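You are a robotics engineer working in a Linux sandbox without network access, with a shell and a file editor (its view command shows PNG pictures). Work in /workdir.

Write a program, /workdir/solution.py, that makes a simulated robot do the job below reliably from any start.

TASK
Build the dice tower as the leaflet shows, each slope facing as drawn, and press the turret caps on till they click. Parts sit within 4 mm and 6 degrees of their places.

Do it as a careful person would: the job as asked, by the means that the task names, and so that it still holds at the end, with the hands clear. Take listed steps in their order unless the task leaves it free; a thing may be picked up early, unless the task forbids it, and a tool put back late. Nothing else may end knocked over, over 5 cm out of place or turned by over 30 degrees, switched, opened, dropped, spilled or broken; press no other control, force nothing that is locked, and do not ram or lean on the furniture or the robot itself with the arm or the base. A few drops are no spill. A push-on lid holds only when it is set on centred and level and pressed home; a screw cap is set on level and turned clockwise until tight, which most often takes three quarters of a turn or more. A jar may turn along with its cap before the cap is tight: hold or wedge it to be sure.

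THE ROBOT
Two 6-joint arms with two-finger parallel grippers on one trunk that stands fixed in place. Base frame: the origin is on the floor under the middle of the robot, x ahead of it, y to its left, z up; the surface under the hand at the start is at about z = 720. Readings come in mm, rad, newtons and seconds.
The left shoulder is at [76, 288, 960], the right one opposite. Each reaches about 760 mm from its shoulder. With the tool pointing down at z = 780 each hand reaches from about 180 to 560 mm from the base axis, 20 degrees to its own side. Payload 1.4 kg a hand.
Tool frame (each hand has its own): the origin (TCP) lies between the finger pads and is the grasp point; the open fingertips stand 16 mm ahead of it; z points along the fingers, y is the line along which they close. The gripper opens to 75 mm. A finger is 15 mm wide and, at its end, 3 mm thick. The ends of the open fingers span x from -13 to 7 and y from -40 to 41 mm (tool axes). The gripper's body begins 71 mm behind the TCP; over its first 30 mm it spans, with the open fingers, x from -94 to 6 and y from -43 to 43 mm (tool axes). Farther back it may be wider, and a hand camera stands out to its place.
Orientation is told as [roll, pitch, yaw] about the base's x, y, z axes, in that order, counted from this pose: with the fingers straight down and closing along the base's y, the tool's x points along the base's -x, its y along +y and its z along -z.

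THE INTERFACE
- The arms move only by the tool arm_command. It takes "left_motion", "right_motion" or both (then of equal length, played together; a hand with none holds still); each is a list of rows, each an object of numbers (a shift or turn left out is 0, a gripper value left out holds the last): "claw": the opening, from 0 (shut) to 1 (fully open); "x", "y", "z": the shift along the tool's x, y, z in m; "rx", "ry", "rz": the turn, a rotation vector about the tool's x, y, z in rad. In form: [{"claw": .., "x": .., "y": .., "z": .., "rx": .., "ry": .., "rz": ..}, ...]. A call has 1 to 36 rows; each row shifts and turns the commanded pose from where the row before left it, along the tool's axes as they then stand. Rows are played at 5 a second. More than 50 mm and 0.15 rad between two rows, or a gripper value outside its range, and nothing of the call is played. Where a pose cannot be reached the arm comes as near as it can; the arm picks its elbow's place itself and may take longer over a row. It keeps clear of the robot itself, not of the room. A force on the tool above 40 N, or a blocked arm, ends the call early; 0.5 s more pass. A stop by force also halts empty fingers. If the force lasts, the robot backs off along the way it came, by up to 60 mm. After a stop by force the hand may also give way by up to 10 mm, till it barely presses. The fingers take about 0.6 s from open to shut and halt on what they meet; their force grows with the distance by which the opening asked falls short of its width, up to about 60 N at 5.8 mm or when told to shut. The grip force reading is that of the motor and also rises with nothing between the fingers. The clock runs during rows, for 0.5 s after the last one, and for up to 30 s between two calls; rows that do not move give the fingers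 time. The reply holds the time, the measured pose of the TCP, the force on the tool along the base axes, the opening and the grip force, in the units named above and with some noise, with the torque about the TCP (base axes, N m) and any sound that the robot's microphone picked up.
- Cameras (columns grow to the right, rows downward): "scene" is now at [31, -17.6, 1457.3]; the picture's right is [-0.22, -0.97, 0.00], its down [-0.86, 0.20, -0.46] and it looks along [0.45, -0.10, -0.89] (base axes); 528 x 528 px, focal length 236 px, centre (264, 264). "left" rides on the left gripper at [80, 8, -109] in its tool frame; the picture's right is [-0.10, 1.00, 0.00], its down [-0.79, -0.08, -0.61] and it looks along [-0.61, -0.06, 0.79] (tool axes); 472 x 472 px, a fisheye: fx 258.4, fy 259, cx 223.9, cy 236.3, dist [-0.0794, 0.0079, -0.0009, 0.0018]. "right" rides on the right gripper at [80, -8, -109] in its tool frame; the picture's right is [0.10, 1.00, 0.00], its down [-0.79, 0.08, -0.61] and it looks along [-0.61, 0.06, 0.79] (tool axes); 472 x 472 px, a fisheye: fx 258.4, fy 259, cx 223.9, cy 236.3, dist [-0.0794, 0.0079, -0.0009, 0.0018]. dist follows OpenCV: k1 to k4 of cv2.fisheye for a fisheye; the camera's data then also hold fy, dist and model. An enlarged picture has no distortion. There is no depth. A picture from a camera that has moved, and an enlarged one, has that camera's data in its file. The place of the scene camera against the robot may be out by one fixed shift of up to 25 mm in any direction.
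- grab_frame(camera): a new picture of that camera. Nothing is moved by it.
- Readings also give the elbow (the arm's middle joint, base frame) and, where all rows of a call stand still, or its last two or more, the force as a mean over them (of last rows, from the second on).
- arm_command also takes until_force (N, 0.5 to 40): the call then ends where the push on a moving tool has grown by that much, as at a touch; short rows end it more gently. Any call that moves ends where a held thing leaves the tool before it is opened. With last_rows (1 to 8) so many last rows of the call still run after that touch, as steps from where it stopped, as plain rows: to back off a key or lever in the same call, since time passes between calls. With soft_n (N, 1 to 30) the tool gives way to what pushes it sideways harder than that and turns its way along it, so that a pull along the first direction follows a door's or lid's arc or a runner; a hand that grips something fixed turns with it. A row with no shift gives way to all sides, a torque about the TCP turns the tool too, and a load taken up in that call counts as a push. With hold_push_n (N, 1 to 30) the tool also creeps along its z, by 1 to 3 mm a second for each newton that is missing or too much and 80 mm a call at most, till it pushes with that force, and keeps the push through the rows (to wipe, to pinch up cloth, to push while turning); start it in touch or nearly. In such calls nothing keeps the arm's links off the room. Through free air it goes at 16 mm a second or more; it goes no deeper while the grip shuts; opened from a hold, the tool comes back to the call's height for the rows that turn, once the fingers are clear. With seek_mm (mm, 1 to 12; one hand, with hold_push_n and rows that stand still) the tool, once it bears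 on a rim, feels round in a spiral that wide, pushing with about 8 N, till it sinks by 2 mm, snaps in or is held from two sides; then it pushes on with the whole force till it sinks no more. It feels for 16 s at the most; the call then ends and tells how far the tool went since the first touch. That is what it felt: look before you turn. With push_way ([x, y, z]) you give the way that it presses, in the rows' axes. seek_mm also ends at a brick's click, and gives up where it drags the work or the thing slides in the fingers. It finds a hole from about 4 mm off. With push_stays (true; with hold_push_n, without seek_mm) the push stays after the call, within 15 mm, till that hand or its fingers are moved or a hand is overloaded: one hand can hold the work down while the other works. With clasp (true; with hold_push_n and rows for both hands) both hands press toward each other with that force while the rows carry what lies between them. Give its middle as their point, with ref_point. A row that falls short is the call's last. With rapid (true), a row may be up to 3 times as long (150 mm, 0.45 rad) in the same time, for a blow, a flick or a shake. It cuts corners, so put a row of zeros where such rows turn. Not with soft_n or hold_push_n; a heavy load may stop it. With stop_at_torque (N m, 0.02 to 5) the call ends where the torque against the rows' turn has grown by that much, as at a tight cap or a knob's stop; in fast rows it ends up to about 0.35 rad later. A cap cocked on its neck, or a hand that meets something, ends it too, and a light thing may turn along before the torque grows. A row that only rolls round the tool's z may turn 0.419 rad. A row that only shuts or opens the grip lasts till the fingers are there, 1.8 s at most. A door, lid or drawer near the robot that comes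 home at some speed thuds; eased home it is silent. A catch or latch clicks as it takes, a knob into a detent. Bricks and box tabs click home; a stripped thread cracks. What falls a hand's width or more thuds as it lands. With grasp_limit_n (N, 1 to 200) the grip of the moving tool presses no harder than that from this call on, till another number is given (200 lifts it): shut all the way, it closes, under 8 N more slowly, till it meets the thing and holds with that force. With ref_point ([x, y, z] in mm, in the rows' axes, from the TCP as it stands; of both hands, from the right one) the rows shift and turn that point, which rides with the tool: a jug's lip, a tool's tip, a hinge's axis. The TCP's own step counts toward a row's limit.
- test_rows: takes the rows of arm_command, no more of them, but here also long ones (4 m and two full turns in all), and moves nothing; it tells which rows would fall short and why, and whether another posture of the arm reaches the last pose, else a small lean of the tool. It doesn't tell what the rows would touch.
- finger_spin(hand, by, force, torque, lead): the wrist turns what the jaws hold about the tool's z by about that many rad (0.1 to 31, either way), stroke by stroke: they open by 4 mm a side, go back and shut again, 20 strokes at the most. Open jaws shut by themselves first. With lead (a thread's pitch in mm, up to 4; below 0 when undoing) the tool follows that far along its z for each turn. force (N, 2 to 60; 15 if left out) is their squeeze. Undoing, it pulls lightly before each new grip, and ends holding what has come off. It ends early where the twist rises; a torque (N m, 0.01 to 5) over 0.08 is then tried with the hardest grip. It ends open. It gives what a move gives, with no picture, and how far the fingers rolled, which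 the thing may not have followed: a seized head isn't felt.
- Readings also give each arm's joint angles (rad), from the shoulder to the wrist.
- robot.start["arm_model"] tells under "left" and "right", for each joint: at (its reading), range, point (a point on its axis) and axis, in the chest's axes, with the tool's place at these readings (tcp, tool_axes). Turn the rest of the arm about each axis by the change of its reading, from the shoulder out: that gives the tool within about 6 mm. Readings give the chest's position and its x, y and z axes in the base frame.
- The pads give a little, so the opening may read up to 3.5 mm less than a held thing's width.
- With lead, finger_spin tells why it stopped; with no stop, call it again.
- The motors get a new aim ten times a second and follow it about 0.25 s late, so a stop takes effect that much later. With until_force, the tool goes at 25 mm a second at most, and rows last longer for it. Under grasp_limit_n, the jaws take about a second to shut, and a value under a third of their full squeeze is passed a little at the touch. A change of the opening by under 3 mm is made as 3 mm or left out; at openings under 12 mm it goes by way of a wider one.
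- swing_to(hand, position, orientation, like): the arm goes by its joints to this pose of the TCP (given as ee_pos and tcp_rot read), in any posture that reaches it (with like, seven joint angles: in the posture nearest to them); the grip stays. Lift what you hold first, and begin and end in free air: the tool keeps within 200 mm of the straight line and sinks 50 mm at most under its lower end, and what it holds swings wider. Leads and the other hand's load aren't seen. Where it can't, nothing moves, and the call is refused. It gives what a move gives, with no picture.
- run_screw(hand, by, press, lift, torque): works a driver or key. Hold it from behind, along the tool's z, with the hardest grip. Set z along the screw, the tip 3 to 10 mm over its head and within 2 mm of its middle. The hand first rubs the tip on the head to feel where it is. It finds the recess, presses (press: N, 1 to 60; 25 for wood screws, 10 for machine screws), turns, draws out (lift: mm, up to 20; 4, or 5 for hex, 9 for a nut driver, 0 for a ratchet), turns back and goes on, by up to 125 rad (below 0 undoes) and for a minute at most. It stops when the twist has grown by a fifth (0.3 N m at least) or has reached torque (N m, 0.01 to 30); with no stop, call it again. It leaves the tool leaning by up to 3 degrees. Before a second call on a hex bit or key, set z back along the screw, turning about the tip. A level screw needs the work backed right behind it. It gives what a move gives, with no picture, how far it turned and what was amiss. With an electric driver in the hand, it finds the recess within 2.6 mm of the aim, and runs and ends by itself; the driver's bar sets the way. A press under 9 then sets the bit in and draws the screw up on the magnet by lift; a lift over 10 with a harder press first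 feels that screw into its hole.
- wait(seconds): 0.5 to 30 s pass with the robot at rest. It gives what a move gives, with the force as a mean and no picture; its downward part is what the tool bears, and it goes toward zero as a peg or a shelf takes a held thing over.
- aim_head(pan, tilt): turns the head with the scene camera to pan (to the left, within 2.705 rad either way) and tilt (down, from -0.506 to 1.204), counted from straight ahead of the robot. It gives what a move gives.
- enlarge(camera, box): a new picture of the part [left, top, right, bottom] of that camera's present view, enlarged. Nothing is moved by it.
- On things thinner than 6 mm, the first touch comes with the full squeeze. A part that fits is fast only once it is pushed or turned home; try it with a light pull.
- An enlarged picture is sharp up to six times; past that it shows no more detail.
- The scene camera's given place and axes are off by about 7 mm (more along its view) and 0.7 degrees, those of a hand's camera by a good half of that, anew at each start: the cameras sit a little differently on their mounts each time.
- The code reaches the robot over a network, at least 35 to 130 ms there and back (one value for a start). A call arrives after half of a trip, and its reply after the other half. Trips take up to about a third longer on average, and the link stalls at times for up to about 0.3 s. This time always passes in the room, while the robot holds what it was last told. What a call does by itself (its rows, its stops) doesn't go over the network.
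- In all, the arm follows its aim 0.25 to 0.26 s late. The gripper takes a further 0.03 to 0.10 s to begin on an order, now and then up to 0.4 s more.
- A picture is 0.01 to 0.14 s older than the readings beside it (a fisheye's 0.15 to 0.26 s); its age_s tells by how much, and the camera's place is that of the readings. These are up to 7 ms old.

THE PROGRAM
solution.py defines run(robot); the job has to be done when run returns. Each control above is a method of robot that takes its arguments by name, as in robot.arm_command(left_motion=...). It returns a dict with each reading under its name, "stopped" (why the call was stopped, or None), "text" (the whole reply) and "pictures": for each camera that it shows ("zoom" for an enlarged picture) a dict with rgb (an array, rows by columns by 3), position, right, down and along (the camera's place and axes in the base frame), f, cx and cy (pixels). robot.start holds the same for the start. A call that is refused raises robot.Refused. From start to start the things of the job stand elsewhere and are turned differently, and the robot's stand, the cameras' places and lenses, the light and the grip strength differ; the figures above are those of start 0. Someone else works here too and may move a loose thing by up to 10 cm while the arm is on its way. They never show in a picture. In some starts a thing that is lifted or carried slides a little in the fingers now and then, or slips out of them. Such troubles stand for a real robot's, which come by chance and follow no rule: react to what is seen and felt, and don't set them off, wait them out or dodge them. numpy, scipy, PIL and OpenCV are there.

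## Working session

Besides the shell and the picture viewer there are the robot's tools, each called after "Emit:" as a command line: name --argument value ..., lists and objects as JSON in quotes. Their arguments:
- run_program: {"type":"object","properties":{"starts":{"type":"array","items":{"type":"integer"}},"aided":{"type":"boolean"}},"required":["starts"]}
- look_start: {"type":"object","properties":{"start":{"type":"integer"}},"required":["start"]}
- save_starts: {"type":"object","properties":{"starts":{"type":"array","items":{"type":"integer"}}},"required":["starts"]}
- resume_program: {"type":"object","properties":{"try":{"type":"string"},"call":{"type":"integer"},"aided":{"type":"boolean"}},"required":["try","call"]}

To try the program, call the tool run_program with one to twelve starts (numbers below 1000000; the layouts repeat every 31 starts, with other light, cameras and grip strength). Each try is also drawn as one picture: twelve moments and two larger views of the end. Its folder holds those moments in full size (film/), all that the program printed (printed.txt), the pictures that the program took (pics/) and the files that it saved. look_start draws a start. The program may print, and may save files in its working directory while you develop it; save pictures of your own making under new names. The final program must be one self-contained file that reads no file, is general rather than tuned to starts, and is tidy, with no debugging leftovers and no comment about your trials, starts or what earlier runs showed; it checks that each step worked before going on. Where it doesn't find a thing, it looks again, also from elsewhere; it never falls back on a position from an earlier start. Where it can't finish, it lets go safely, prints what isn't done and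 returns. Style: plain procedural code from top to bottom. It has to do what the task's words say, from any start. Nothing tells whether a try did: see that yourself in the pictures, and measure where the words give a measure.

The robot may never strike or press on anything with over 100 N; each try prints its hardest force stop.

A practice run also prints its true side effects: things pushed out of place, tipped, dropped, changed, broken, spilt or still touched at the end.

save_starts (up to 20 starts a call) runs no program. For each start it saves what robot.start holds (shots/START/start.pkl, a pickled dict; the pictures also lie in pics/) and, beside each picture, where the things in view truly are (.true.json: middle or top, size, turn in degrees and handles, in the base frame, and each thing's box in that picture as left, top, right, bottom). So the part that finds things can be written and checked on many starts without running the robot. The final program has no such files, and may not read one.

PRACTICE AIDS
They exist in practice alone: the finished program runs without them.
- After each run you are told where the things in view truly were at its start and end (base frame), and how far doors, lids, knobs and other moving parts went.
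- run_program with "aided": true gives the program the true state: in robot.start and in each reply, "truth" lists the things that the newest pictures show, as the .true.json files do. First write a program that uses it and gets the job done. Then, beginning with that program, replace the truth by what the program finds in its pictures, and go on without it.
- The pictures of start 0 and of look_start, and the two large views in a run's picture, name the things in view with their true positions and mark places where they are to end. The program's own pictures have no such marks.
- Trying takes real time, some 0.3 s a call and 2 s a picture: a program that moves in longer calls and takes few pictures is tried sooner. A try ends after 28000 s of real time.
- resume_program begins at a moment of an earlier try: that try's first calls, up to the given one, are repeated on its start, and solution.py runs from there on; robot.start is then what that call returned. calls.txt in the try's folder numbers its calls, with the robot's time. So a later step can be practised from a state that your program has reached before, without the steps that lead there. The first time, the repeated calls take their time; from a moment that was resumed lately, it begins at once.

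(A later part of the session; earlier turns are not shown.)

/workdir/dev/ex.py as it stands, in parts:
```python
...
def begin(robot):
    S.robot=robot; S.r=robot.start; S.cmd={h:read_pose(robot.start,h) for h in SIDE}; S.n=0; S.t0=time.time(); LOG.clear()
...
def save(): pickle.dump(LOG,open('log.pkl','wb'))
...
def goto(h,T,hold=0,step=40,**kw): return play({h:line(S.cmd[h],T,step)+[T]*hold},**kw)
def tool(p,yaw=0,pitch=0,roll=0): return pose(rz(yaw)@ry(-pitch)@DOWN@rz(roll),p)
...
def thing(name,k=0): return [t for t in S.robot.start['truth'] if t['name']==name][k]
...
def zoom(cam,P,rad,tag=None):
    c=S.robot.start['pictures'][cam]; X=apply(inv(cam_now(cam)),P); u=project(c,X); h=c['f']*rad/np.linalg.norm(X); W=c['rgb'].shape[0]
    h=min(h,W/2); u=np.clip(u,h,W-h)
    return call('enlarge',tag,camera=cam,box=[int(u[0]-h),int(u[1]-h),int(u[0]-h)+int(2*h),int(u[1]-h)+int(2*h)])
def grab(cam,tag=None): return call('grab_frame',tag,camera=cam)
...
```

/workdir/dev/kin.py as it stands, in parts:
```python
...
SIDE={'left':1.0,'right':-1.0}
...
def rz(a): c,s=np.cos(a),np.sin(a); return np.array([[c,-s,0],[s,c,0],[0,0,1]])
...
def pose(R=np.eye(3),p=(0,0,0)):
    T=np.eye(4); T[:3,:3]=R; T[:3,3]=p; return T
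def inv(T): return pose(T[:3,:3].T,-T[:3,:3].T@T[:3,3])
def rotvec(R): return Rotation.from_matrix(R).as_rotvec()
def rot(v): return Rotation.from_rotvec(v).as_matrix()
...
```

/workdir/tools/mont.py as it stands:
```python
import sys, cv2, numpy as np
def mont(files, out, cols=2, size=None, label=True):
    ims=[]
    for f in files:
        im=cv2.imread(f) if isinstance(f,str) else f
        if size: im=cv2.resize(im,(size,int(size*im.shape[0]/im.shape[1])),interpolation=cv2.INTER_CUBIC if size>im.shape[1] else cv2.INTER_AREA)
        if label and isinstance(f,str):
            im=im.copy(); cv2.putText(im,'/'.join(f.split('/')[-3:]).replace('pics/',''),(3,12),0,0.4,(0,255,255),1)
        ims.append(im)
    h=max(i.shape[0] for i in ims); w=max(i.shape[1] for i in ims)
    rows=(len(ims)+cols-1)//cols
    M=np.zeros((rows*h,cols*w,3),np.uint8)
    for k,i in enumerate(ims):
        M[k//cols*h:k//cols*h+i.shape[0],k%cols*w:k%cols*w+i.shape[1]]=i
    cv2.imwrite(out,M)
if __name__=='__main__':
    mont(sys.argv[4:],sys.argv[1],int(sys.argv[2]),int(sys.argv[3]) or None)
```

Emit:
run_program --starts '[11]' --aided true

```text
start 11: the program ran to its end; ended at 47 s after 57 calls; force stops 0; side effects: none; picture: runs/007_start11/film.png
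truly, at the start (base frame, mm): dice tower base middle [550.0, -40.0, 792.0], turned -16.0 degrees; dice ramp middle [348.0, 59.0, 742.0], turned 57.0 degrees; dice chute middle [340.0, 443.0, 747.0], turned 70.0 degrees; dice chute middle [368.0, 343.0, 750.0], turned -115.0 degrees; corner post middle [363.0, -229.0, 813.0], turned -101.0 degrees; corner post middle [352.0, -283.0, 813.0], turned -101.0 degrees; corner post middle [342.0, -337.0, 813.0], turned -101.0 degrees; corner post middle [331.0, -391.0, 813.0], turned -101.0 degrees; wall panel middle [540.0, -264.0, 794.0], turned -11.0 degrees; wall panel middle [518.0, -372.0, 794.0], turned -11.0 degrees; gate panel middle [508.0, -426.0, 794.0], turned -11.0 degrees; window panel middle [529.0, -318.0, 794.0], turned -11.0 degrees; tower crown middle [491.0, 176.0, 741.0], turned 79.0 degrees; end fence middle [419.0, -281.0, 745.0], turned -101.0 degrees; turret cap middle [636.0, 506.0, 731.0], turned 117.0 degrees; turret cap middle [479.0, 321.0, 739.0], turned 136.0 degrees
truly, at the end (base frame, mm): dice tower base middle [550.0, -40.0, 792.0], turned -16.0 degrees; dice ramp middle [348.0, 59.0, 742.0], turned 57.0 degrees; dice chute middle [340.0, 443.0, 747.0], turned 70.0 degrees; dice chute middle [368.0, 343.0, 750.0], turned -115.0 degrees; corner post middle [363.0, -229.0, 813.0], turned -101.0 degrees; corner post middle [352.0, -283.0, 813.0], turned -101.0 degrees; corner post middle [342.0, -337.0, 813.0], turned -101.0 degrees; corner post middle [331.0, -391.0, 813.0], turned -101.0 degrees; wall panel middle [540.0, -264.0, 794.0], turned -11.0 degrees; wall panel middle [518.0, -372.0, 794.0], turned -11.0 degrees; gate panel middle [508.0, -426.0, 794.0], turned -11.0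 degrees; window panel middle [529.0, -318.0, 794.0], turned -11.0 degrees; tower crown middle [491.0, 176.0, 741.0], turned 79.0 degrees; end fence middle [419.0, -281.0, 745.0], turned -101.0 degrees; turret cap middle [636.0, 506.0, 731.0], turned 117.0 degrees; turret cap middle [479.0, 321.0, 739.0], turned 136.0 degrees
chute 5
cap 9
crown 12
ramp 15
base 19
base 23
base 26
base 31
post 35
panel 39
panel 43
gate 46
```

```bash
cd /workdir; cat > tools/lg.py <<'EOF'
import sys,pickle,cv2,numpy as np
sys.path.insert(0,'/workdir/dev'); sys.path.insert(0,'/workdir/tools')
from mont import mont
def load(run): return {e['n']:e for e in pickle.load(open(f'/workdir/runs/{run}/log.pkl','rb'))}
def pic(e): return list(e['r']['pictures'].values())[0]
if __name__=='__main__':
    L=load(sys.argv[1]); ims=[]
    for n in sys.argv[4:]:
        im=pic(L[int(n)])['rgb'][:,:,::-1].copy(); cv2.putText(im,n,(3,15),0,0.5,(0,255,255),1); ims.append(im)
    mont(ims,'/workdir/v/a.png',int(sys.argv[2]),int(sys.argv[3]) or None)
EOF
python3 tools/lg.py 007_start11 3 0 3 4 8 11 12 15 17 18 19; cp v/a.png v/b.png;  python3 tools/lg.py 007_start11 3 0 22 26 34 35 38 42 43 46 33; cp v/a.png v/c.png; python3 tools/lg.py 007_start11 3 0 50 51 53 54 56 57
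```

```text
(no output)
```

View /workdir/v/b.png

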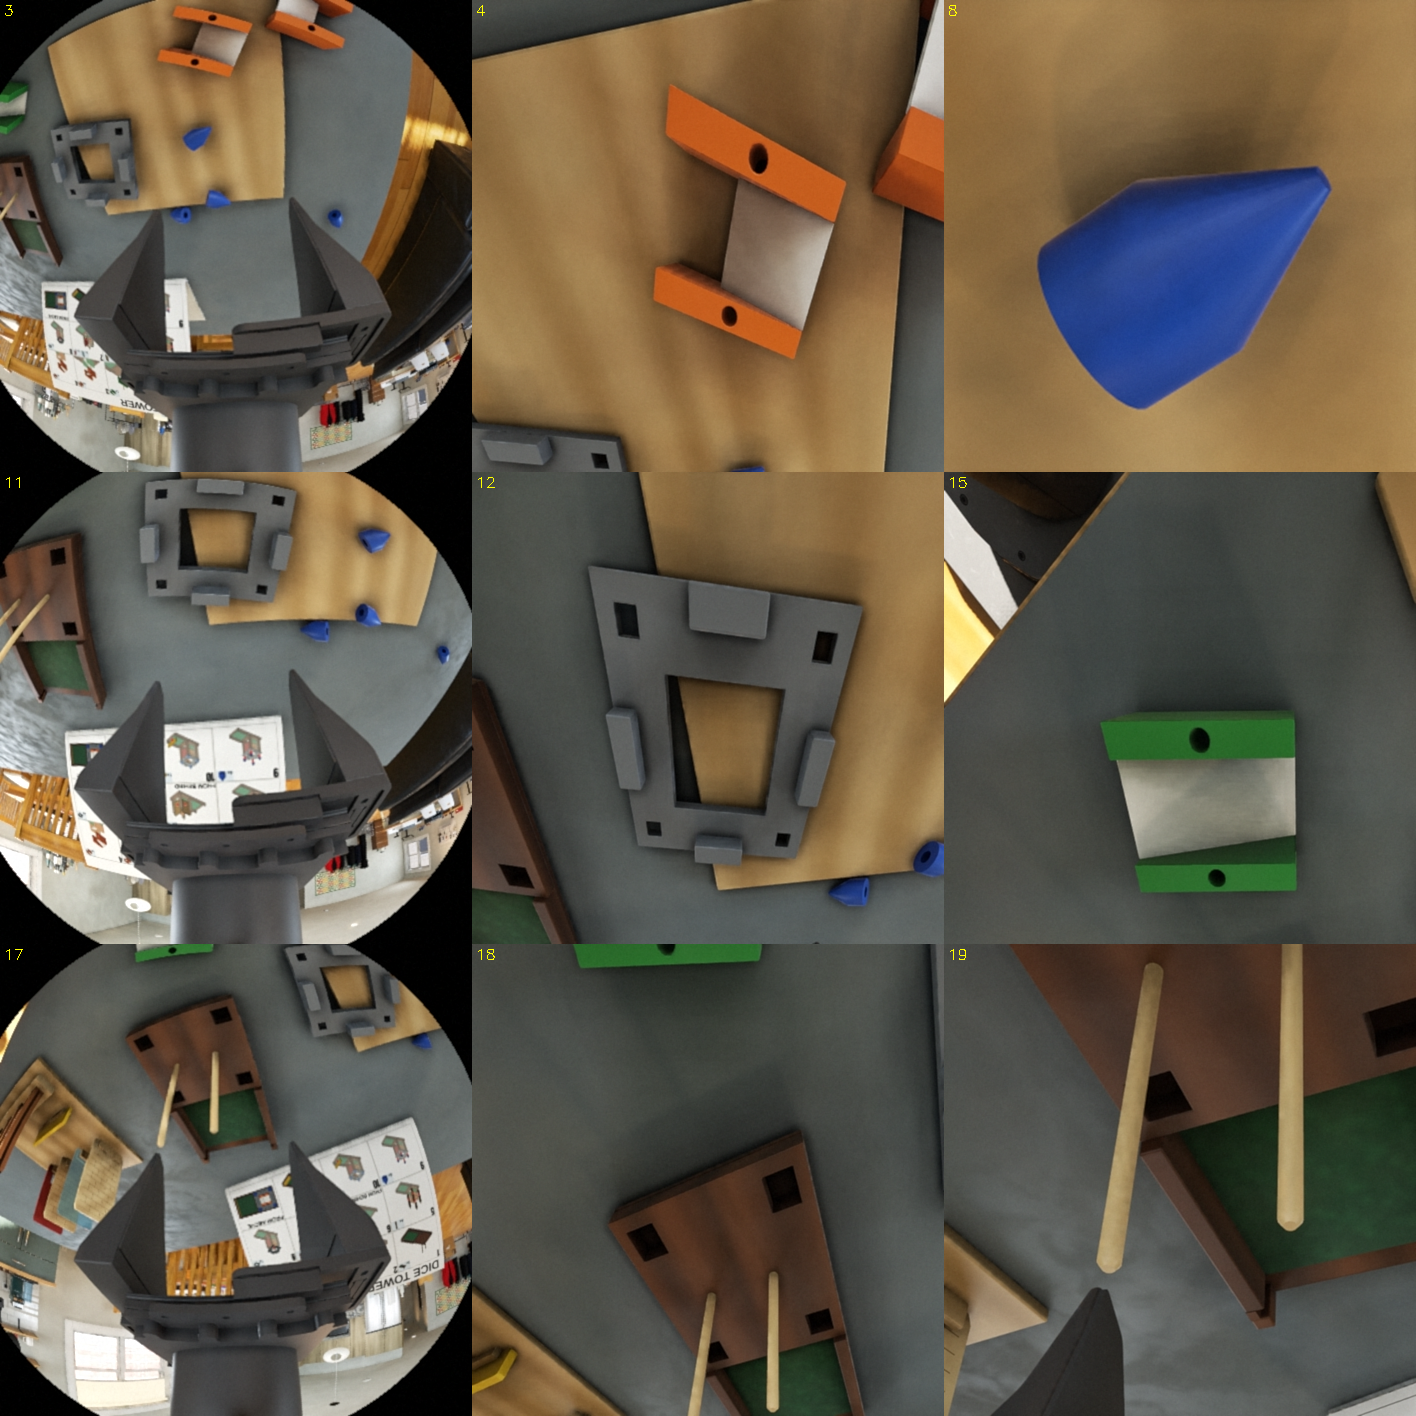

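View /workdir/v/c.png

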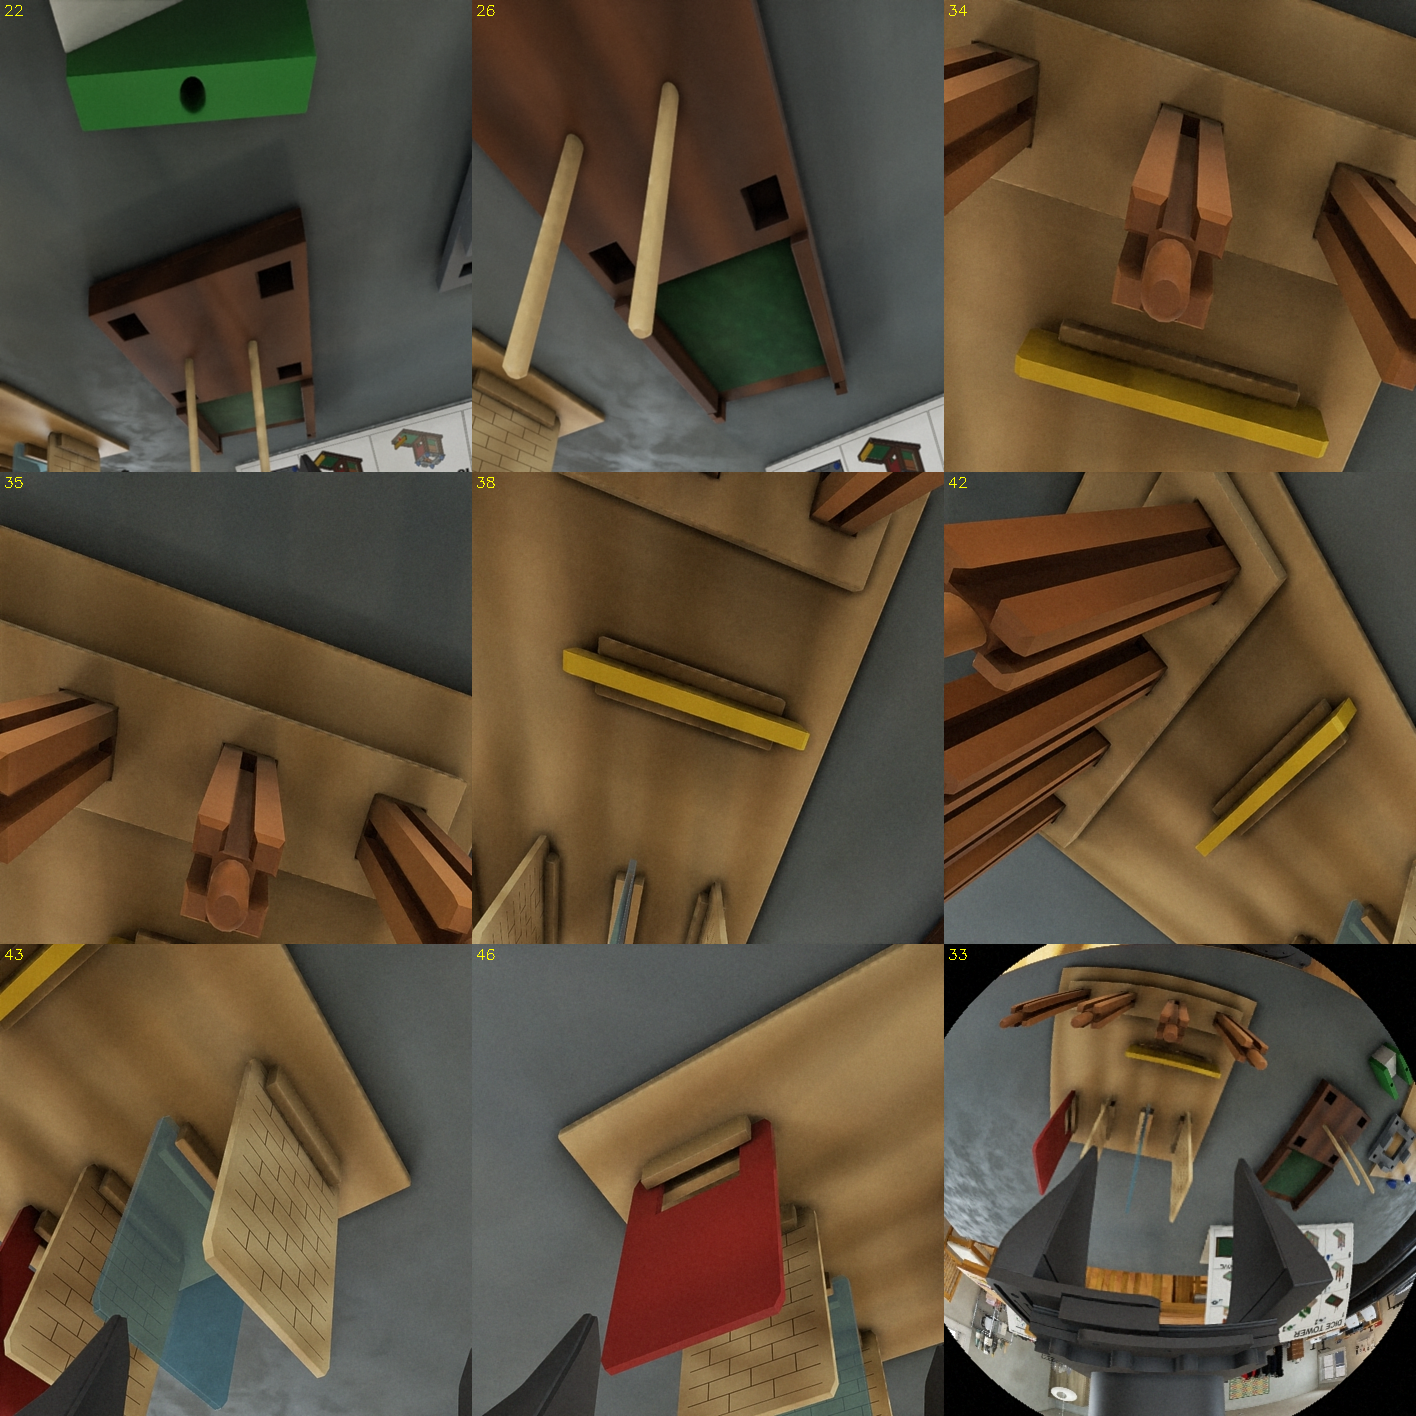

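View /workdir/v/a.png

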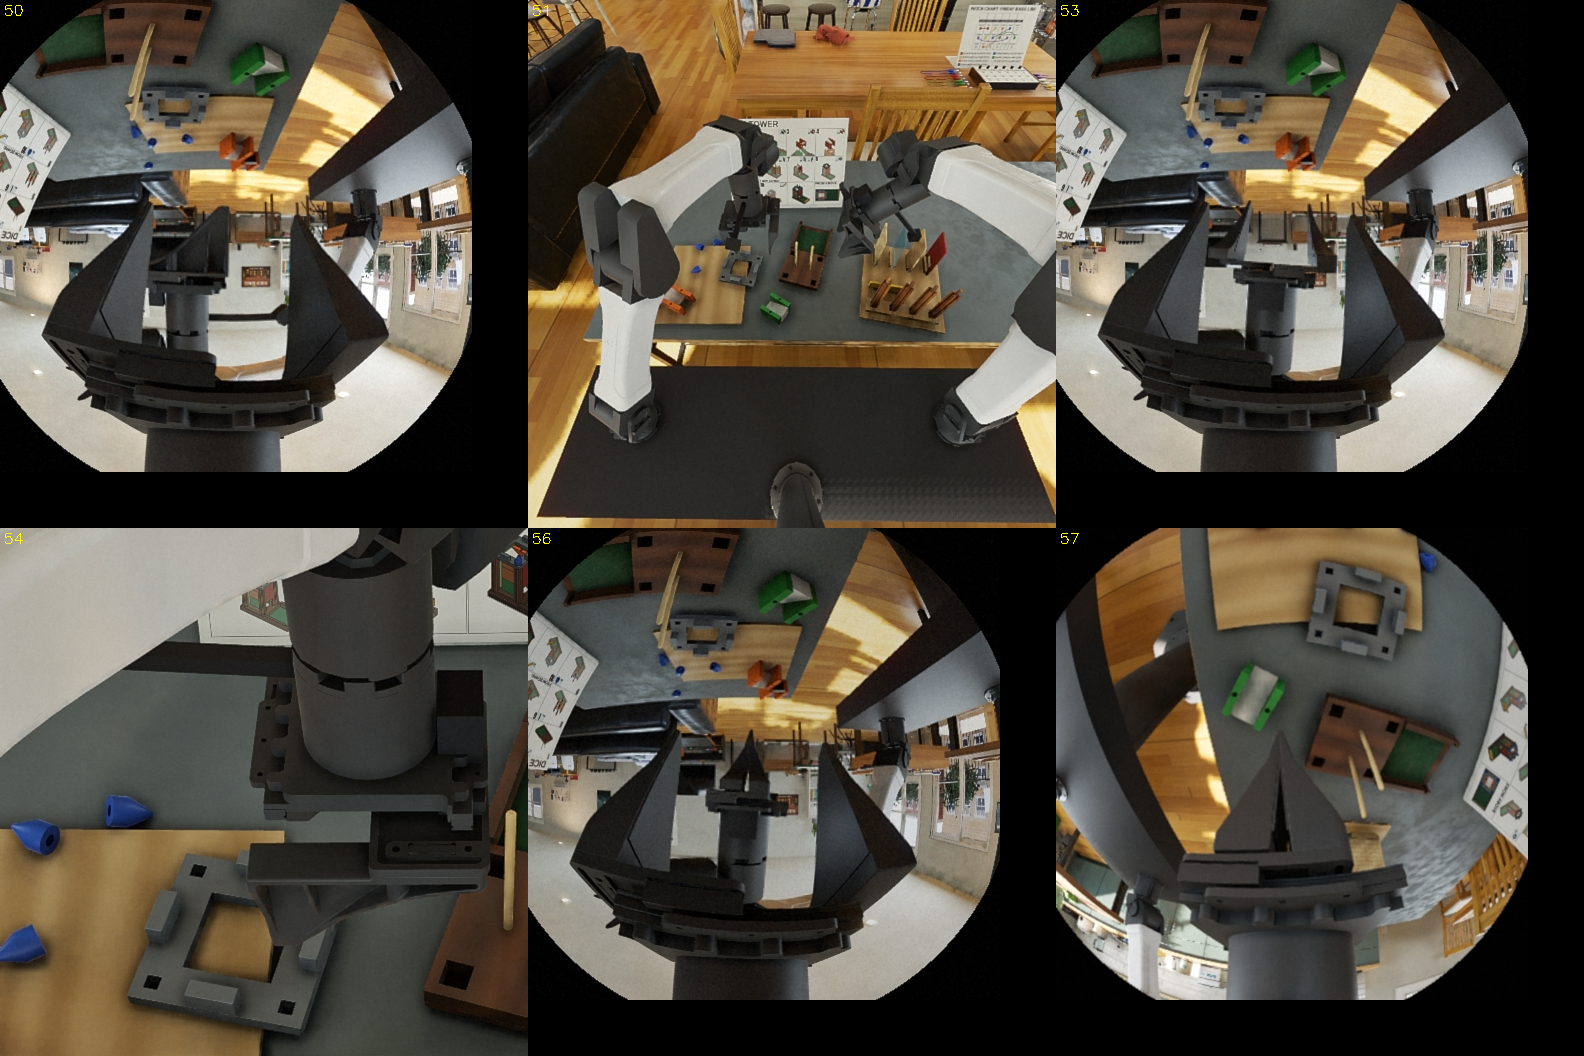

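```bash
cd /workdir
cat > dev/vis.py <<'EOF'
import cv2, numpy as np
from types import SimpleNamespace
from scipy.spatial import ConvexHull
from kin import *
def apply(T,P): return np.asarray(P,float)@T[:3,:3].T+T[:3,3]
def unit(v): return v/(np.linalg.norm(v,axis=-1,keepdims=True)+1e-12)

def solid(points, edges=True):
    """A convex piece: its face planes and its edges with the normals on both sides."""
    points=np.array(points,float); hull=ConvexHull(points)
    lines=[]
    for i,(tri,near) in enumerate(zip(hull.simplices,hull.neighbors)):
        for k,j in enumerate(near):
            a,b=hull.equations[i,:3],hull.equations[j,:3]
            if edges and j>i and a@b<0.9999:
                lines.append((points[tri[k-1]],points[tri[k-2]],a,b))
    planes=hull.equations[np.unique(hull.equations.round(4)+0.0,axis=0,return_index=True)[1]]
    return SimpleNamespace(planes=planes,points=points,lines=lines)
def box(x,y,z,edges=True): return solid([(a,b,c) for a in x for b in y for c in z],edges)
def turned(x,y,profile,n=24):
    a=np.arange(n)*2*np.pi/n
    return solid([(x+r*np.cos(t),y+r*np.sin(t),z) for r,z in profile for t in a])
def outline(points,normal=(0,0,1)):
    p=np.array(points,float); n=np.array(normal,float)
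    return SimpleNamespace(planes=None,points=p,lines=[(a,b,n,n) for a,b in zip(p,np.roll(p,-1,0))])
def square(x,y,z,h,k=None):
    k=h if k is None else k
    return outline([(x-h,y-k,z),(x+h,y-k,z),(x+h,y+k,z),(x-h,y+k,z)])
def circle(x,y,z,r,normal=(0,0,1)):
    a=np.arange(16)*np.pi/8; r=r*1.02
    return outline([(x+r*np.cos(t),y+r*np.sin(t),z) for t in a],normal)
def inside(solids,P,margin=0.0):
    hit=np.zeros(len(P),bool)
    for s in solids: hit|=(P@s.planes[:,:3].T+s.planes[:,3]).max(1)<margin
    return hit
def shape(pieces,step=3.0,keep=None):
    rows=[]
    for piece in pieces:
        for a,b,na,nb in piece.lines:
            n=max(1,round(np.linalg.norm(b-a)/step))
            rows+=[np.r_[a+(b-a)*(k+.5)/n,unit(b-a),na,nb] for k in range(n)]
    E=np.array(rows).reshape(-1,12); solids=[p for p in pieces if p.planes is not None]
    P,A,B=E[:,:3],E[:,6:9],E[:,9:]
    bend=(A*B).sum(1)
    if keep is None:
        filled=sum(inside(solids,P+0.1*(i*A+j*B)).astype(int) for i,j in((1,1),(1,-1),(-1,1)))
        keep=(bend>0.9999)|((filled!=1)&(filled!=3))|((bend>0.3)&~inside(solids,P+0.1*(A+B)))
    E=E[keep]; bend=bend[keep]
    return SimpleNamespace(P=E[:,:3],along=E[:,3:6],A=E[:,6:9],B=E[:,9:],round=(bend>0.955)&(bend<0.9999),solids=solids,keep=keep,
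                           points=np.vstack([p.points for p in pieces]))
def blocked(solids,eye,P):
    """Which of the points are hidden from the eye."""
    hit=np.zeros(len(P),bool); ray=eye-P; length=np.linalg.norm(ray,axis=1); ray=ray/length[:,None]
    for s in solids:
        mid=s.points.mean(0); to=mid-P; t=(to*ray).sum(1); radius=np.linalg.norm(s.points-mid,axis=1).max()
        i=np.flatnonzero(~hit&((to*to).sum(1)-t*t<radius**2)&(t>-radius))
        if not len(i): continue
        gap=P[i]@s.planes[:,:3].T+s.planes[:,3]+0.15; rate=ray[i]@s.planes[:,:3].T
        t=-gap/np.where(np.abs(rate)<1e-9,1e-9,rate)
        enter=np.where(rate<=-1e-9,t,0).max(1); leave=np.where(rate>-1e-9,t,1e9).min(1)
        hit[i]=np.maximum(enter,0)<np.minimum(leave,length[i])
    return hit

def project(c,X):
    x,y,z=X[...,0],X[...,1],X[...,2]
    if c.get('model')=='fisheye':
        r=np.hypot(x,y)+1e-9; t=np.arctan2(r,z); k=c['dist']; t2=t*t
        s=t*(1+t2*(k[0]+t2*(k[1]+t2*(k[2]+t2*k[3]))))/r
        return np.stack([c['cx']+c['f']*x*s,c['cy']+c['fy']*y*s],-1)+OFF
    z=np.maximum(z,1e-3)
    return np.stack([c['cx']+c['f']*x/z,c['cy']+c['f']*y/z],-1)+OFF
OFF=-0.5
def cam_pose(c):
    u,_,v=np.linalg.svd(np.array([c['right'],c['down'],c['along']]).T); return pose(u@v,c['position'])
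def link(T,shift=0.0,turn=0.0):
    """A pose with the doubt (mm, degrees; in its own axes) that a fit may use up."""
    return SimpleNamespace(T=T.copy(),doubt=np.r_[np.ones(3)*shift,np.radians(np.ones(3)*turn)])
def chain_pose(chain):
    T=np.eye(4)
    for l in chain: T=T@l.T
    return T
def view(pic,chain):
    im=cv2.GaussianBlur(np.log(pic['rgb'].astype(np.float32)+20),(0,0),0.7)
    return SimpleNamespace(pic=pic,chain=chain,im=im)
def in_picture(c,u,margin=4):
    n=c['rgb'].shape[0]; ok=(u>margin).all(-1)&(u<n-1-margin).all(-1)
    if c.get('model')=='fisheye': ok&=np.hypot(u[...,0]-c['cx'],u[...,1]-c['cy'])<255-margin
    return ok
def seen_edges(v,body,others):
    sh,chain=body; W=chain_pose(chain); C=chain_pose(v.chain); eye=apply(inv(W),C[:3,3])
    ray=unit(eye-sh.P); a=(ray*sh.A).sum(1); b=(ray*sh.B).sum(1)
    ok=np.where(sh.round,a*b<0,np.maximum(a,b)>0.02)&(np.abs((ray*sh.along).sum(1))<0.985)
    ok&=in_picture(v.pic,project(v.pic,apply(inv(C)@W,sh.P)))
    i=np.flatnonzero(ok)
    for sh2,chain2 in others:
        D=inv(chain_pose(chain2))@W
        i=i[~blocked(sh2.solids,apply(D,eye),apply(D,sh.P[i]))]
    return i
def trace(v,body,i):
    """Picture places and normals of edge points, and how the points' motion moves them along the normal."""
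    sh,chain=body; D=inv(chain_pose(v.chain))@chain_pose(chain); X=apply(D,sh.P[i])
    u=project(v.pic,X); J=np.stack([project(v.pic,X+0.01*e)-u for e in np.eye(3)],-1)*100
    t=unit(np.einsum('nij,nj->ni',J,sh.along[i]@D[:3,:3].T)); n=np.c_[-t[:,1],t[:,0]]
    return u,n,X,np.einsum('nij,ni->nj',J,n)
def contrast(v,u,n,reach):
    """The colour step across each edge at half-pixel offsets along its normal."""
    s=np.arange(-2*reach-1,2*reach+2)*0.5; t=np.c_[n[:,1],-n[:,0]]; sample=0
    for k in (-1.5,0,1.5):
        p=((u+k*t)[:,None]+n[:,None]*s[None,:,None]).astype(np.float32)
        sample=sample+cv2.remap(v.im,p[...,0],p[...,1],cv2.INTER_LINEAR,borderMode=cv2.BORDER_REPLICATE)
    return np.linalg.norm(sample[:,2:]-sample[:,:-2],axis=2)/3
def nearest_edge(v,u,n,reach):
    g=contrast(v,u,n,reach); s=(np.arange(g.shape[1])-2*reach)*0.5
    peak=(g[:,1:-1]>=g[:,:-2])&(g[:,1:-1]>g[:,2:])
    k=np.argmax(peak*np.sqrt(np.minimum(g[:,1:-1],0.25))*np.exp(-(s[1:-1]/reach)**2),axis=1)+1; r=np.arange(len(u))
    a,b,c=g[r,k-1],g[r,k],g[r,k+1]
    return s[k]+0.25*np.clip((a-c)/np.minimum(a-2*b+c,-1e-6),-1,1),np.where(peak[r,k-1],b,0)
def nudge(l,d): l.T=l.T@pose(rot(d[3:]),d[:3])
def fit(views,bodies,screens=(),reaches=(8,6,4,3,2,2)):
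    links=[]
    for chain in [v.chain for v in views]+[c for _,c in bodies]:
        links+=[l for l in chain if l.doubt.any() and not any(l is m for m in links)]
    at={id(l):6*k for k,l in enumerate(links)}; start=[l.T.copy() for l in links]
    prior=np.concatenate([1/np.maximum(l.doubt,1e-5)**2 for l in links])
    for step,reach in enumerate(reaches):
        if step in (0,len(reaches)//2):
            pairs=[(v,k,seen_edges(v,b,list(bodies)+list(screens))) for v in views for k,b in enumerate(bodies)]
        rows=[];miss=[];strong=[];owner=[]
        for v,k,i in pairs:
            if not len(i): continue
            u,n,X,g=trace(v,bodies[k],i); d,s=nearest_edge(v,u,n,reach)
            C=chain_pose(v.chain); X=apply(C,X); g=g@C[:3,:3].T; J=np.zeros((len(i),len(prior)))
            for sign,chain in ((1,bodies[k][1]),(-1,v.chain)):
                F=np.eye(4)
                for l in chain:
                    F=F@l.T
                    if id(l) in at:
                        gl=g@F[:3,:3]; J[:,at[id(l)]:at[id(l)]+6]+=sign*np.c_[gl,np.cross(apply(inv(F),X),gl)]
            rows.append(J);miss.append(d);strong.append(s);owner.append(np.full(len(i),k))
        if not rows: return np.zeros(len(bodies)),np.zeros(len(bodies))
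        J,d,s,owner=np.vstack(rows),np.concatenate(miss),np.concatenate(strong),np.concatenate(owner)
        D=[inv(a)@l.T for a,l in zip(start,links)]; used=np.concatenate([np.r_[x[:3,3],rotvec(x[:3,:3])] for x in D])
        x=np.zeros(len(prior))
        for scale in (0.6,0.35,0.25):
            w=np.clip((s-0.015)/0.08,0,1)/(1+((d-J@x)/(scale*reach))**2)**2
            x=np.linalg.solve(J.T@(J*w[:,None])+np.diag(prior),J.T@(w*d)-prior*used)
        for k,l in enumerate(links): nudge(l,x[6*k:6*k+6])
    good=(np.abs(d-J@x)<0.9)&(s>0.03); count=np.bincount(owner,minlength=len(bodies))
    fit.rms=np.sqrt((w*(d-J@x)**2).sum()/w.sum())
    return np.bincount(owner,good,len(bodies))/np.maximum(count,1),count

def draw(v,bodies,screens=(),scale=2,crop=None):
    im=cv2.resize(v.pic['rgb'][:,:,::-1],None,fx=scale,fy=scale,interpolation=cv2.INTER_CUBIC); U=[]
    for b in bodies:
        i=seen_edges(v,b,list(bodies)+list(screens))
        if not len(i): continue
        u,n,_,_=trace(v,b,i); d,s=nearest_edge(v,u,n,2); U.append(u)
        for p,dd,ss in zip((u+.5)*scale-.5,d,s):
            cv2.circle(im,(int(round(p[0]*8)),int(round(p[1]*8))),8,(0,255,0) if abs(dd)<0.9 and ss>0.03 else (255,0,255),-1,cv2.LINE_AA,3)
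    if crop and U:
        U=np.vstack(U)*scale; lo=np.maximum(U.min(0)-crop,0).astype(int); hi=(U.max(0)+crop).astype(int); im=im[lo[1]:hi[1],lo[0]:hi[0]]
    return im
EOF
cat > tools/meas.py <<'EOF'
import sys; sys.path.insert(0,'/workdir/tools')
from lg import *
from vis import *
import vis
from scipy.optimize import least_squares
np.set_printoptions(linewidth=200,suppress=True,precision=3)
def pnp(c,C,pts,uv):
    """camera pose from clicked points"""
    f=lambda x: np.r_[(project(c,apply(inv(C@pose(rot(x[3:]),x[:3])),pts))-np.array(uv)).ravel(),x[:3]*0.01,x[3:]]
    x=least_squares(f,np.zeros(6)).x; return C@pose(rot(x[3:]),x[:3])
def fit_shape(make,par,views,chain,free=None,reaches=(4,3,2,2,2),screens=(),sig=3.0):
    """joint fit of shape numbers and of each view's first link"""
    names=free or list(par); par=dict(par); p0=dict(par)
    for reach in reaches:
        sh=make(**par); n=len(names); H=np.zeros((n+6*len(views),)*2); b=np.zeros(len(H))
        dP=[]
        for nm in names:
            s2=make(**{**par,nm:par[nm]+0.01})
            from scipy.spatial import cKDTree
            j=cKDTree(np.c_[s2.P,s2.A+s2.B]).query(np.c_[sh.P,sh.A+sh.B])[1]; d=(s2.P[j]-sh.P)*100; d[np.abs(d).max(1)>3]=0; dP.append(d)
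        dP=np.stack(dP,-1); rs=[]
        for k,v in enumerate(views):
            body=(sh,chain); i=seen_edges(v,body,[body]+list(screens)); u,nn,X,g=trace(v,body,i); d,s=nearest_edge(v,u,nn,reach)
            D=inv(chain_pose(v.chain))@chain_pose(chain)
            J=np.zeros((len(i),len(H))); J[:,:n]=np.einsum('ni,nij->nj',g@D[:3,:3],dP[i]); J[:,n+6*k:n+6*k+6]=-np.c_[g,np.cross(X,g)]
            w=np.clip((s-0.015)/0.08,0,1)/(1+(d/(0.4*reach))**2)**2; H+=J.T@(J*w[:,None]); b+=J.T@(w*d); rs.append((np.sqrt((w*d*d).sum()/w.sum()),((abs(d)<.9)&(s>.03)).mean()))
        H[np.arange(len(H)),np.arange(len(H))]+=np.r_[np.ones(n)/sig**2,np.tile([1e-2]*3+[100]*3,len(views))]
        x=np.linalg.solve(H,b)
        for k,nm in enumerate(names): par[nm]+=x[k]
        for k,v in enumerate(views): nudge(v.chain[-1],x[n+6*k:n+6*k+6])
    sd=np.sqrt(np.diag(np.linalg.inv(H)))[:n]
    print(' '.join(f'{nm}={par[nm]:.2f}({s:.2f})' for nm,s in zip(names,sd))); print(np.round(rs,2).tolist())
    return par
def search(v,body,span=15,step=1.5,yaws=(0,)):
    sh,chain=body; l=v.chain[-1]; best=(0,None); W=chain_pose(chain); T0=l.T.copy()
    i=seen_edges(v,body,[body]); u,n,X,g=trace(v,body,i); R=60
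    G=np.minimum(cv2.blur(contrast(v,u,n,R),(5,1)),0.1)
    s=np.arange(-span,span+.1,step); best=(0,)
    for dz in (-8,-4,0,4,8):
      for a in (-.04,-.02,0,.02,.04):
        c=X.mean(0); ax=unit(c); e1=unit(np.cross(ax,[0,1,0])); e2=np.cross(ax,e1)
        base=dz*(g@ax)+a*(g*np.cross(ax,X-c)).sum(1)
        off=base[:,None,None]+(g@e1)[:,None,None]*s[None,:,None]+(g@e2)[:,None,None]*s[None,None,:]
        k=np.clip(np.round(off*2+2*R).astype(int),0,4*R); sc=G[np.arange(len(i))[:,None,None],k].mean(0)
        j=np.unravel_index(sc.argmax(),sc.shape)
        if sc[j]>best[0]: best=(sc[j],pose(rot(ax*a),c-rot(ax*a)@c+dz*ax+s[j[0]]*e1+s[j[1]]*e2))
    l.T=T0@inv(best[1])
EOF
cat > /tmp/m1.py <<'EOF'
import sys; sys.path.insert(0,'/workdir/tools')
from meas import *
def base(H=18,s=46,h=8,dv=23,dr=3.3,tip=2,tl=4,back=62,mid=62,wall=54,wh=24,floor=6,w=62,slot0=172,slot1=179,felt=168,top=145,ww=62,end=186,du=0):
    p=[box((-back,mid),(-w,w),(0,H)),box((mid,end),(-wall,wall),(0,floor))]
    for a in(-1,1):
        p+=[box((mid,slot0),(a*wall,a*ww),(0,wh)),box((slot1,end),(a*wall,a*ww),(0,wh)),turned(du,a*dv,[(dr,H),(dr,top-tl),(tip,top)],16)]
        p+=[square(a*s,b*s,H,h) for b in(-1,1)]
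    p.append(square((mid+felt)/2,0,floor,(felt-mid)/2,wall))
    return shape(p)
import inspect
par={k:float(v.default) for k,v in inspect.signature(base).parameters.items()}
if __name__=='__main__':
    L=load('007_start11'); B=link(pose(rz(np.radians(-16)),[550,-40,720])@pose(p=[-62,0,0]))
    V=[view(pic(L[n]),[link(cam_pose(pic(L[n])),15,3)]) for n in (17,18,21,22,25,26,29,30)]
    sh=base()
    for v in V: search(v,(sh,[B])); print(fit([v],[(sh,[B])]),fit.rms)
    free=[k for k in par if k not in('top','w','du')]
    par=fit_shape(base,par,V,[B],free,reaches=(6,5,4,4,3,3,2,2))
    sh=base(**par)
    mont([cv2.resize(draw(V[k],[(sh,[B])]),(760,760),interpolation=cv2.INTER_AREA) for k in (1,3,5,7)],'v/a.png',2)
EOF
python3 /tmp/m1.py
```

```text
(array([0.549]), array([1518])) 0.3407714533546497
(array([0.539]), array([1192])) 0.32266167053679656
(array([0.473]), array([1461])) 0.34407065348922566
(array([0.511]), array([1179])) 0.31426240893322904
(array([0.529]), array([1356])) 0.2856002089917253
(array([0.455]), array([1351])) 0.3436467152060296
(array([0.588]), array([1559])) 0.3641234081214318
(array([0.434]), array([1361])) 0.34825852782466
H=17.72(0.15) s=44.94(0.06) h=8.96(0.05) dv=23.51(0.03) dr=3.37(0.01) tip=2.24(0.14) tl=1.92(0.26) back=61.80(0.08) mid=62.12(0.10) wall=52.59(0.08) wh=23.30(0.22) floor=2.60(0.28) slot0=172.09(0.43) slot1=179.03(0.43) felt=171.72(0.32) ww=62.26(0.07) end=186.24(0.31)
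[[0.37, 0.69], [0.37, 0.61], [0.43, 0.51], [0.43, 0.6], [0.33, 0.68], [0.4, 0.57], [0.43, 0.63], [0.52, 0.45]]
```

View /workdir/v/a.png

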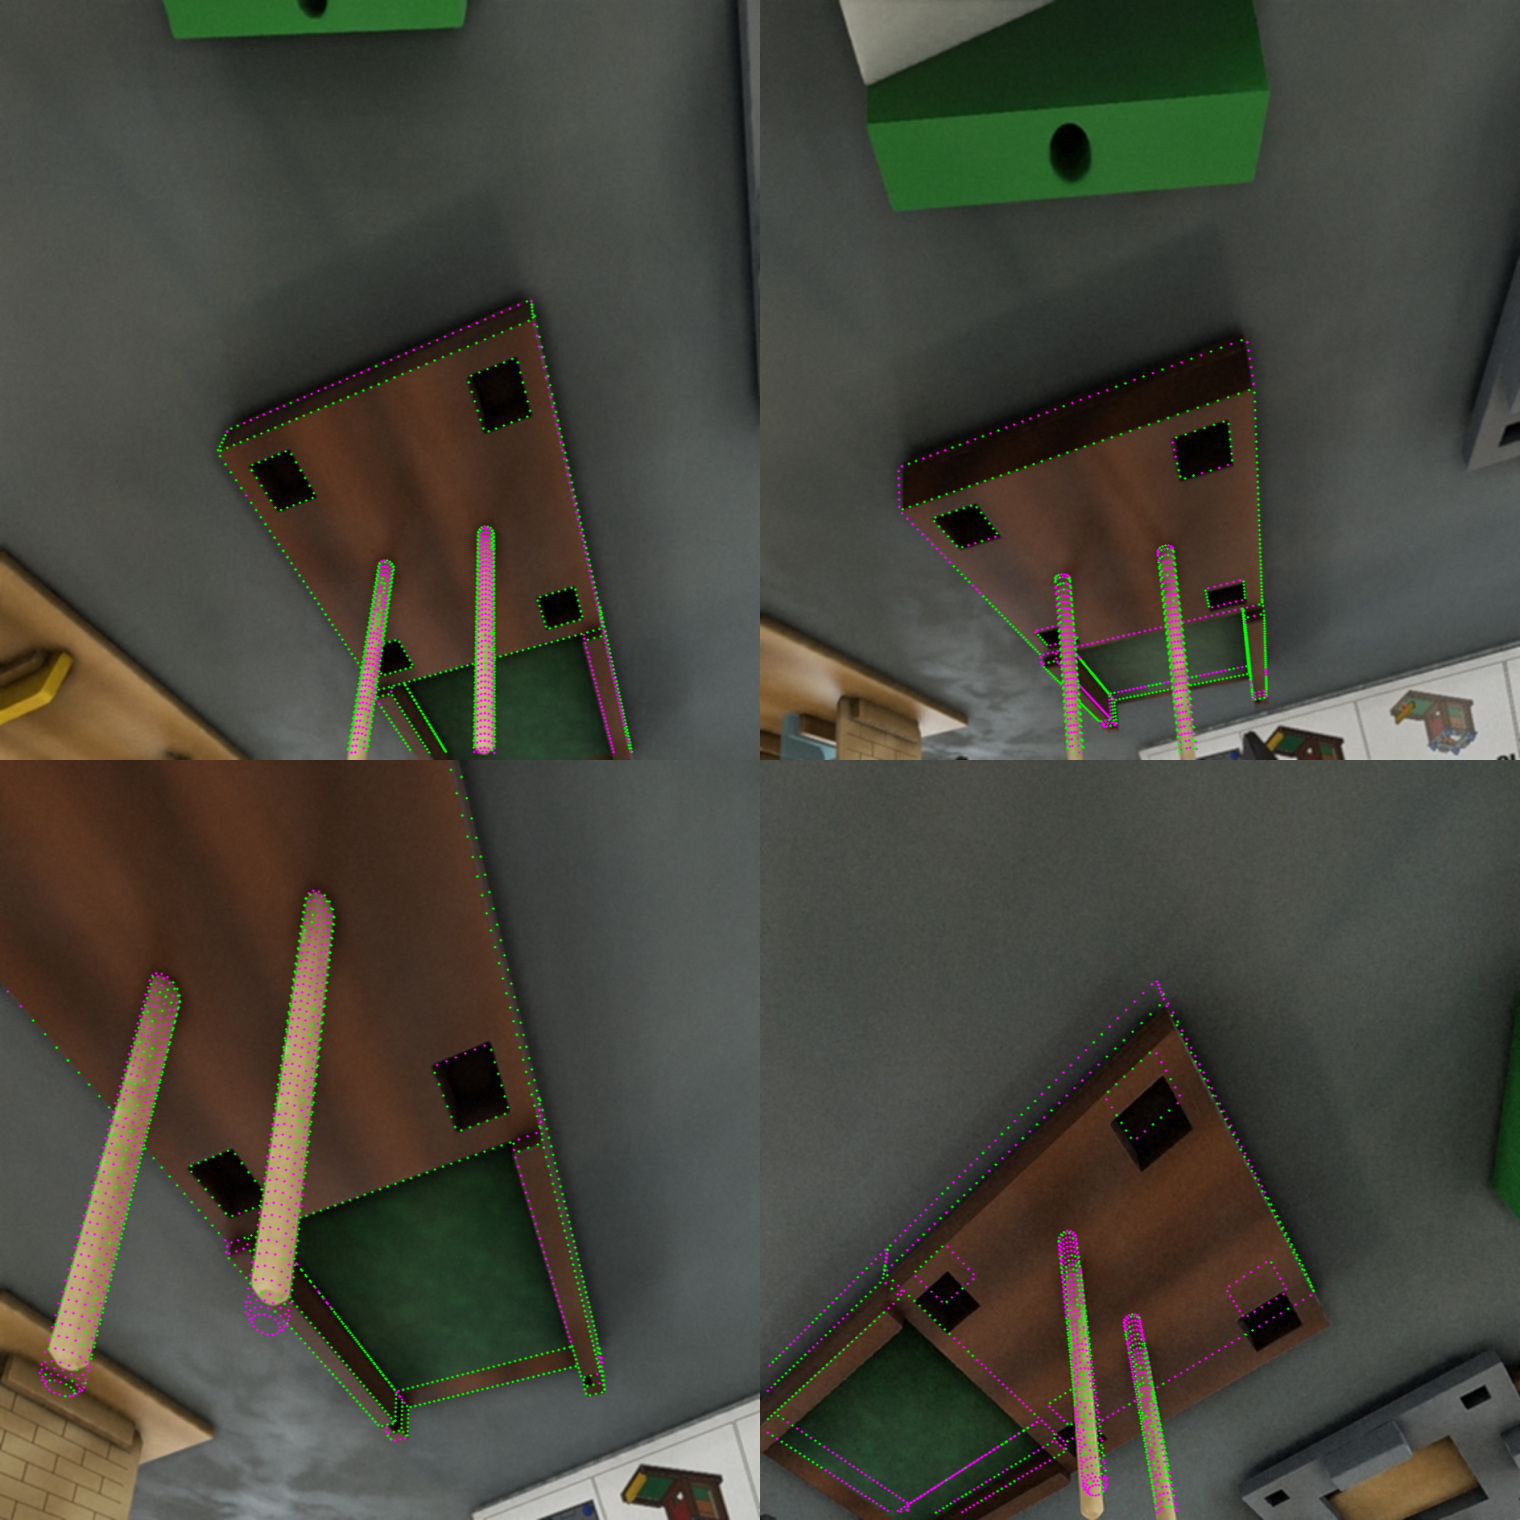

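```bash
cd /workdir; cat > solution.py <<'EOF'
import sys; sys.path.insert(0,'/workdir/dev')
from ex import *
def run(robot):
    begin(robot)
    t=thing('dice tower base'); a=np.radians(t['yaw']); B=np.array(t['centre'][:2]+[740.]); u=np.array([np.cos(a),np.sin(a),0]); v=np.array([-u[1],u[0],0]); C=B-62*u
    park={'left':tool([330,430,1000]),'right':tool([330,-480,1000])}
    for h in SIDE: goto(h,park[h])
    zoom('scene',B+[0,0,30],160,'scene'); zoom('scene',C+[0,0,50],100,'scene'); zoom('scene',B+62*u,90,'scene')
    rng=np.random.default_rng(1)
    for h in SIDE:
        s=SIDE[h]; az=np.arctan2(C[1]-300*s,C[0]-60); k=0
        while k<16:
            yaw=az+rng.uniform(-1.3,1.3); pitch=rng.uniform(0,0.7); T=tool([0,0,0],az+rng.uniform(-.5,.5),pitch)
            T=T@pose(rz(az-yaw)); 
            d=T[:3,:3]@[-0.15,0,1]; d/=np.linalg.norm(d)
            if d[2]>-0.6: continue
            T[:3,3]=B+[0,0,20]-d*rng.uniform(230,330)-T[:3,:3]@[80,0,-109]+rng.normal(0,20,3)
            if not ok(h,T) or T[2,3]<915 or T[2,3]>1030 or apply(T,[80,0,-109])[2]<950 or apply(T,[-94,0,-71])[2]<930: continue
            k+=1; goto(h,T,hold=2); grab(h,'cal')
            if k%2: zoom(h,B+[0,0,20] if k%4==1 else C+[0,0,40],120,'cal')
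        goto(h,park[h])
    save()
EOF
sed -i 's/(tip,top)\],16)/(tip,top)])/' /tmp/m1.py
```

```text
(no output)
```

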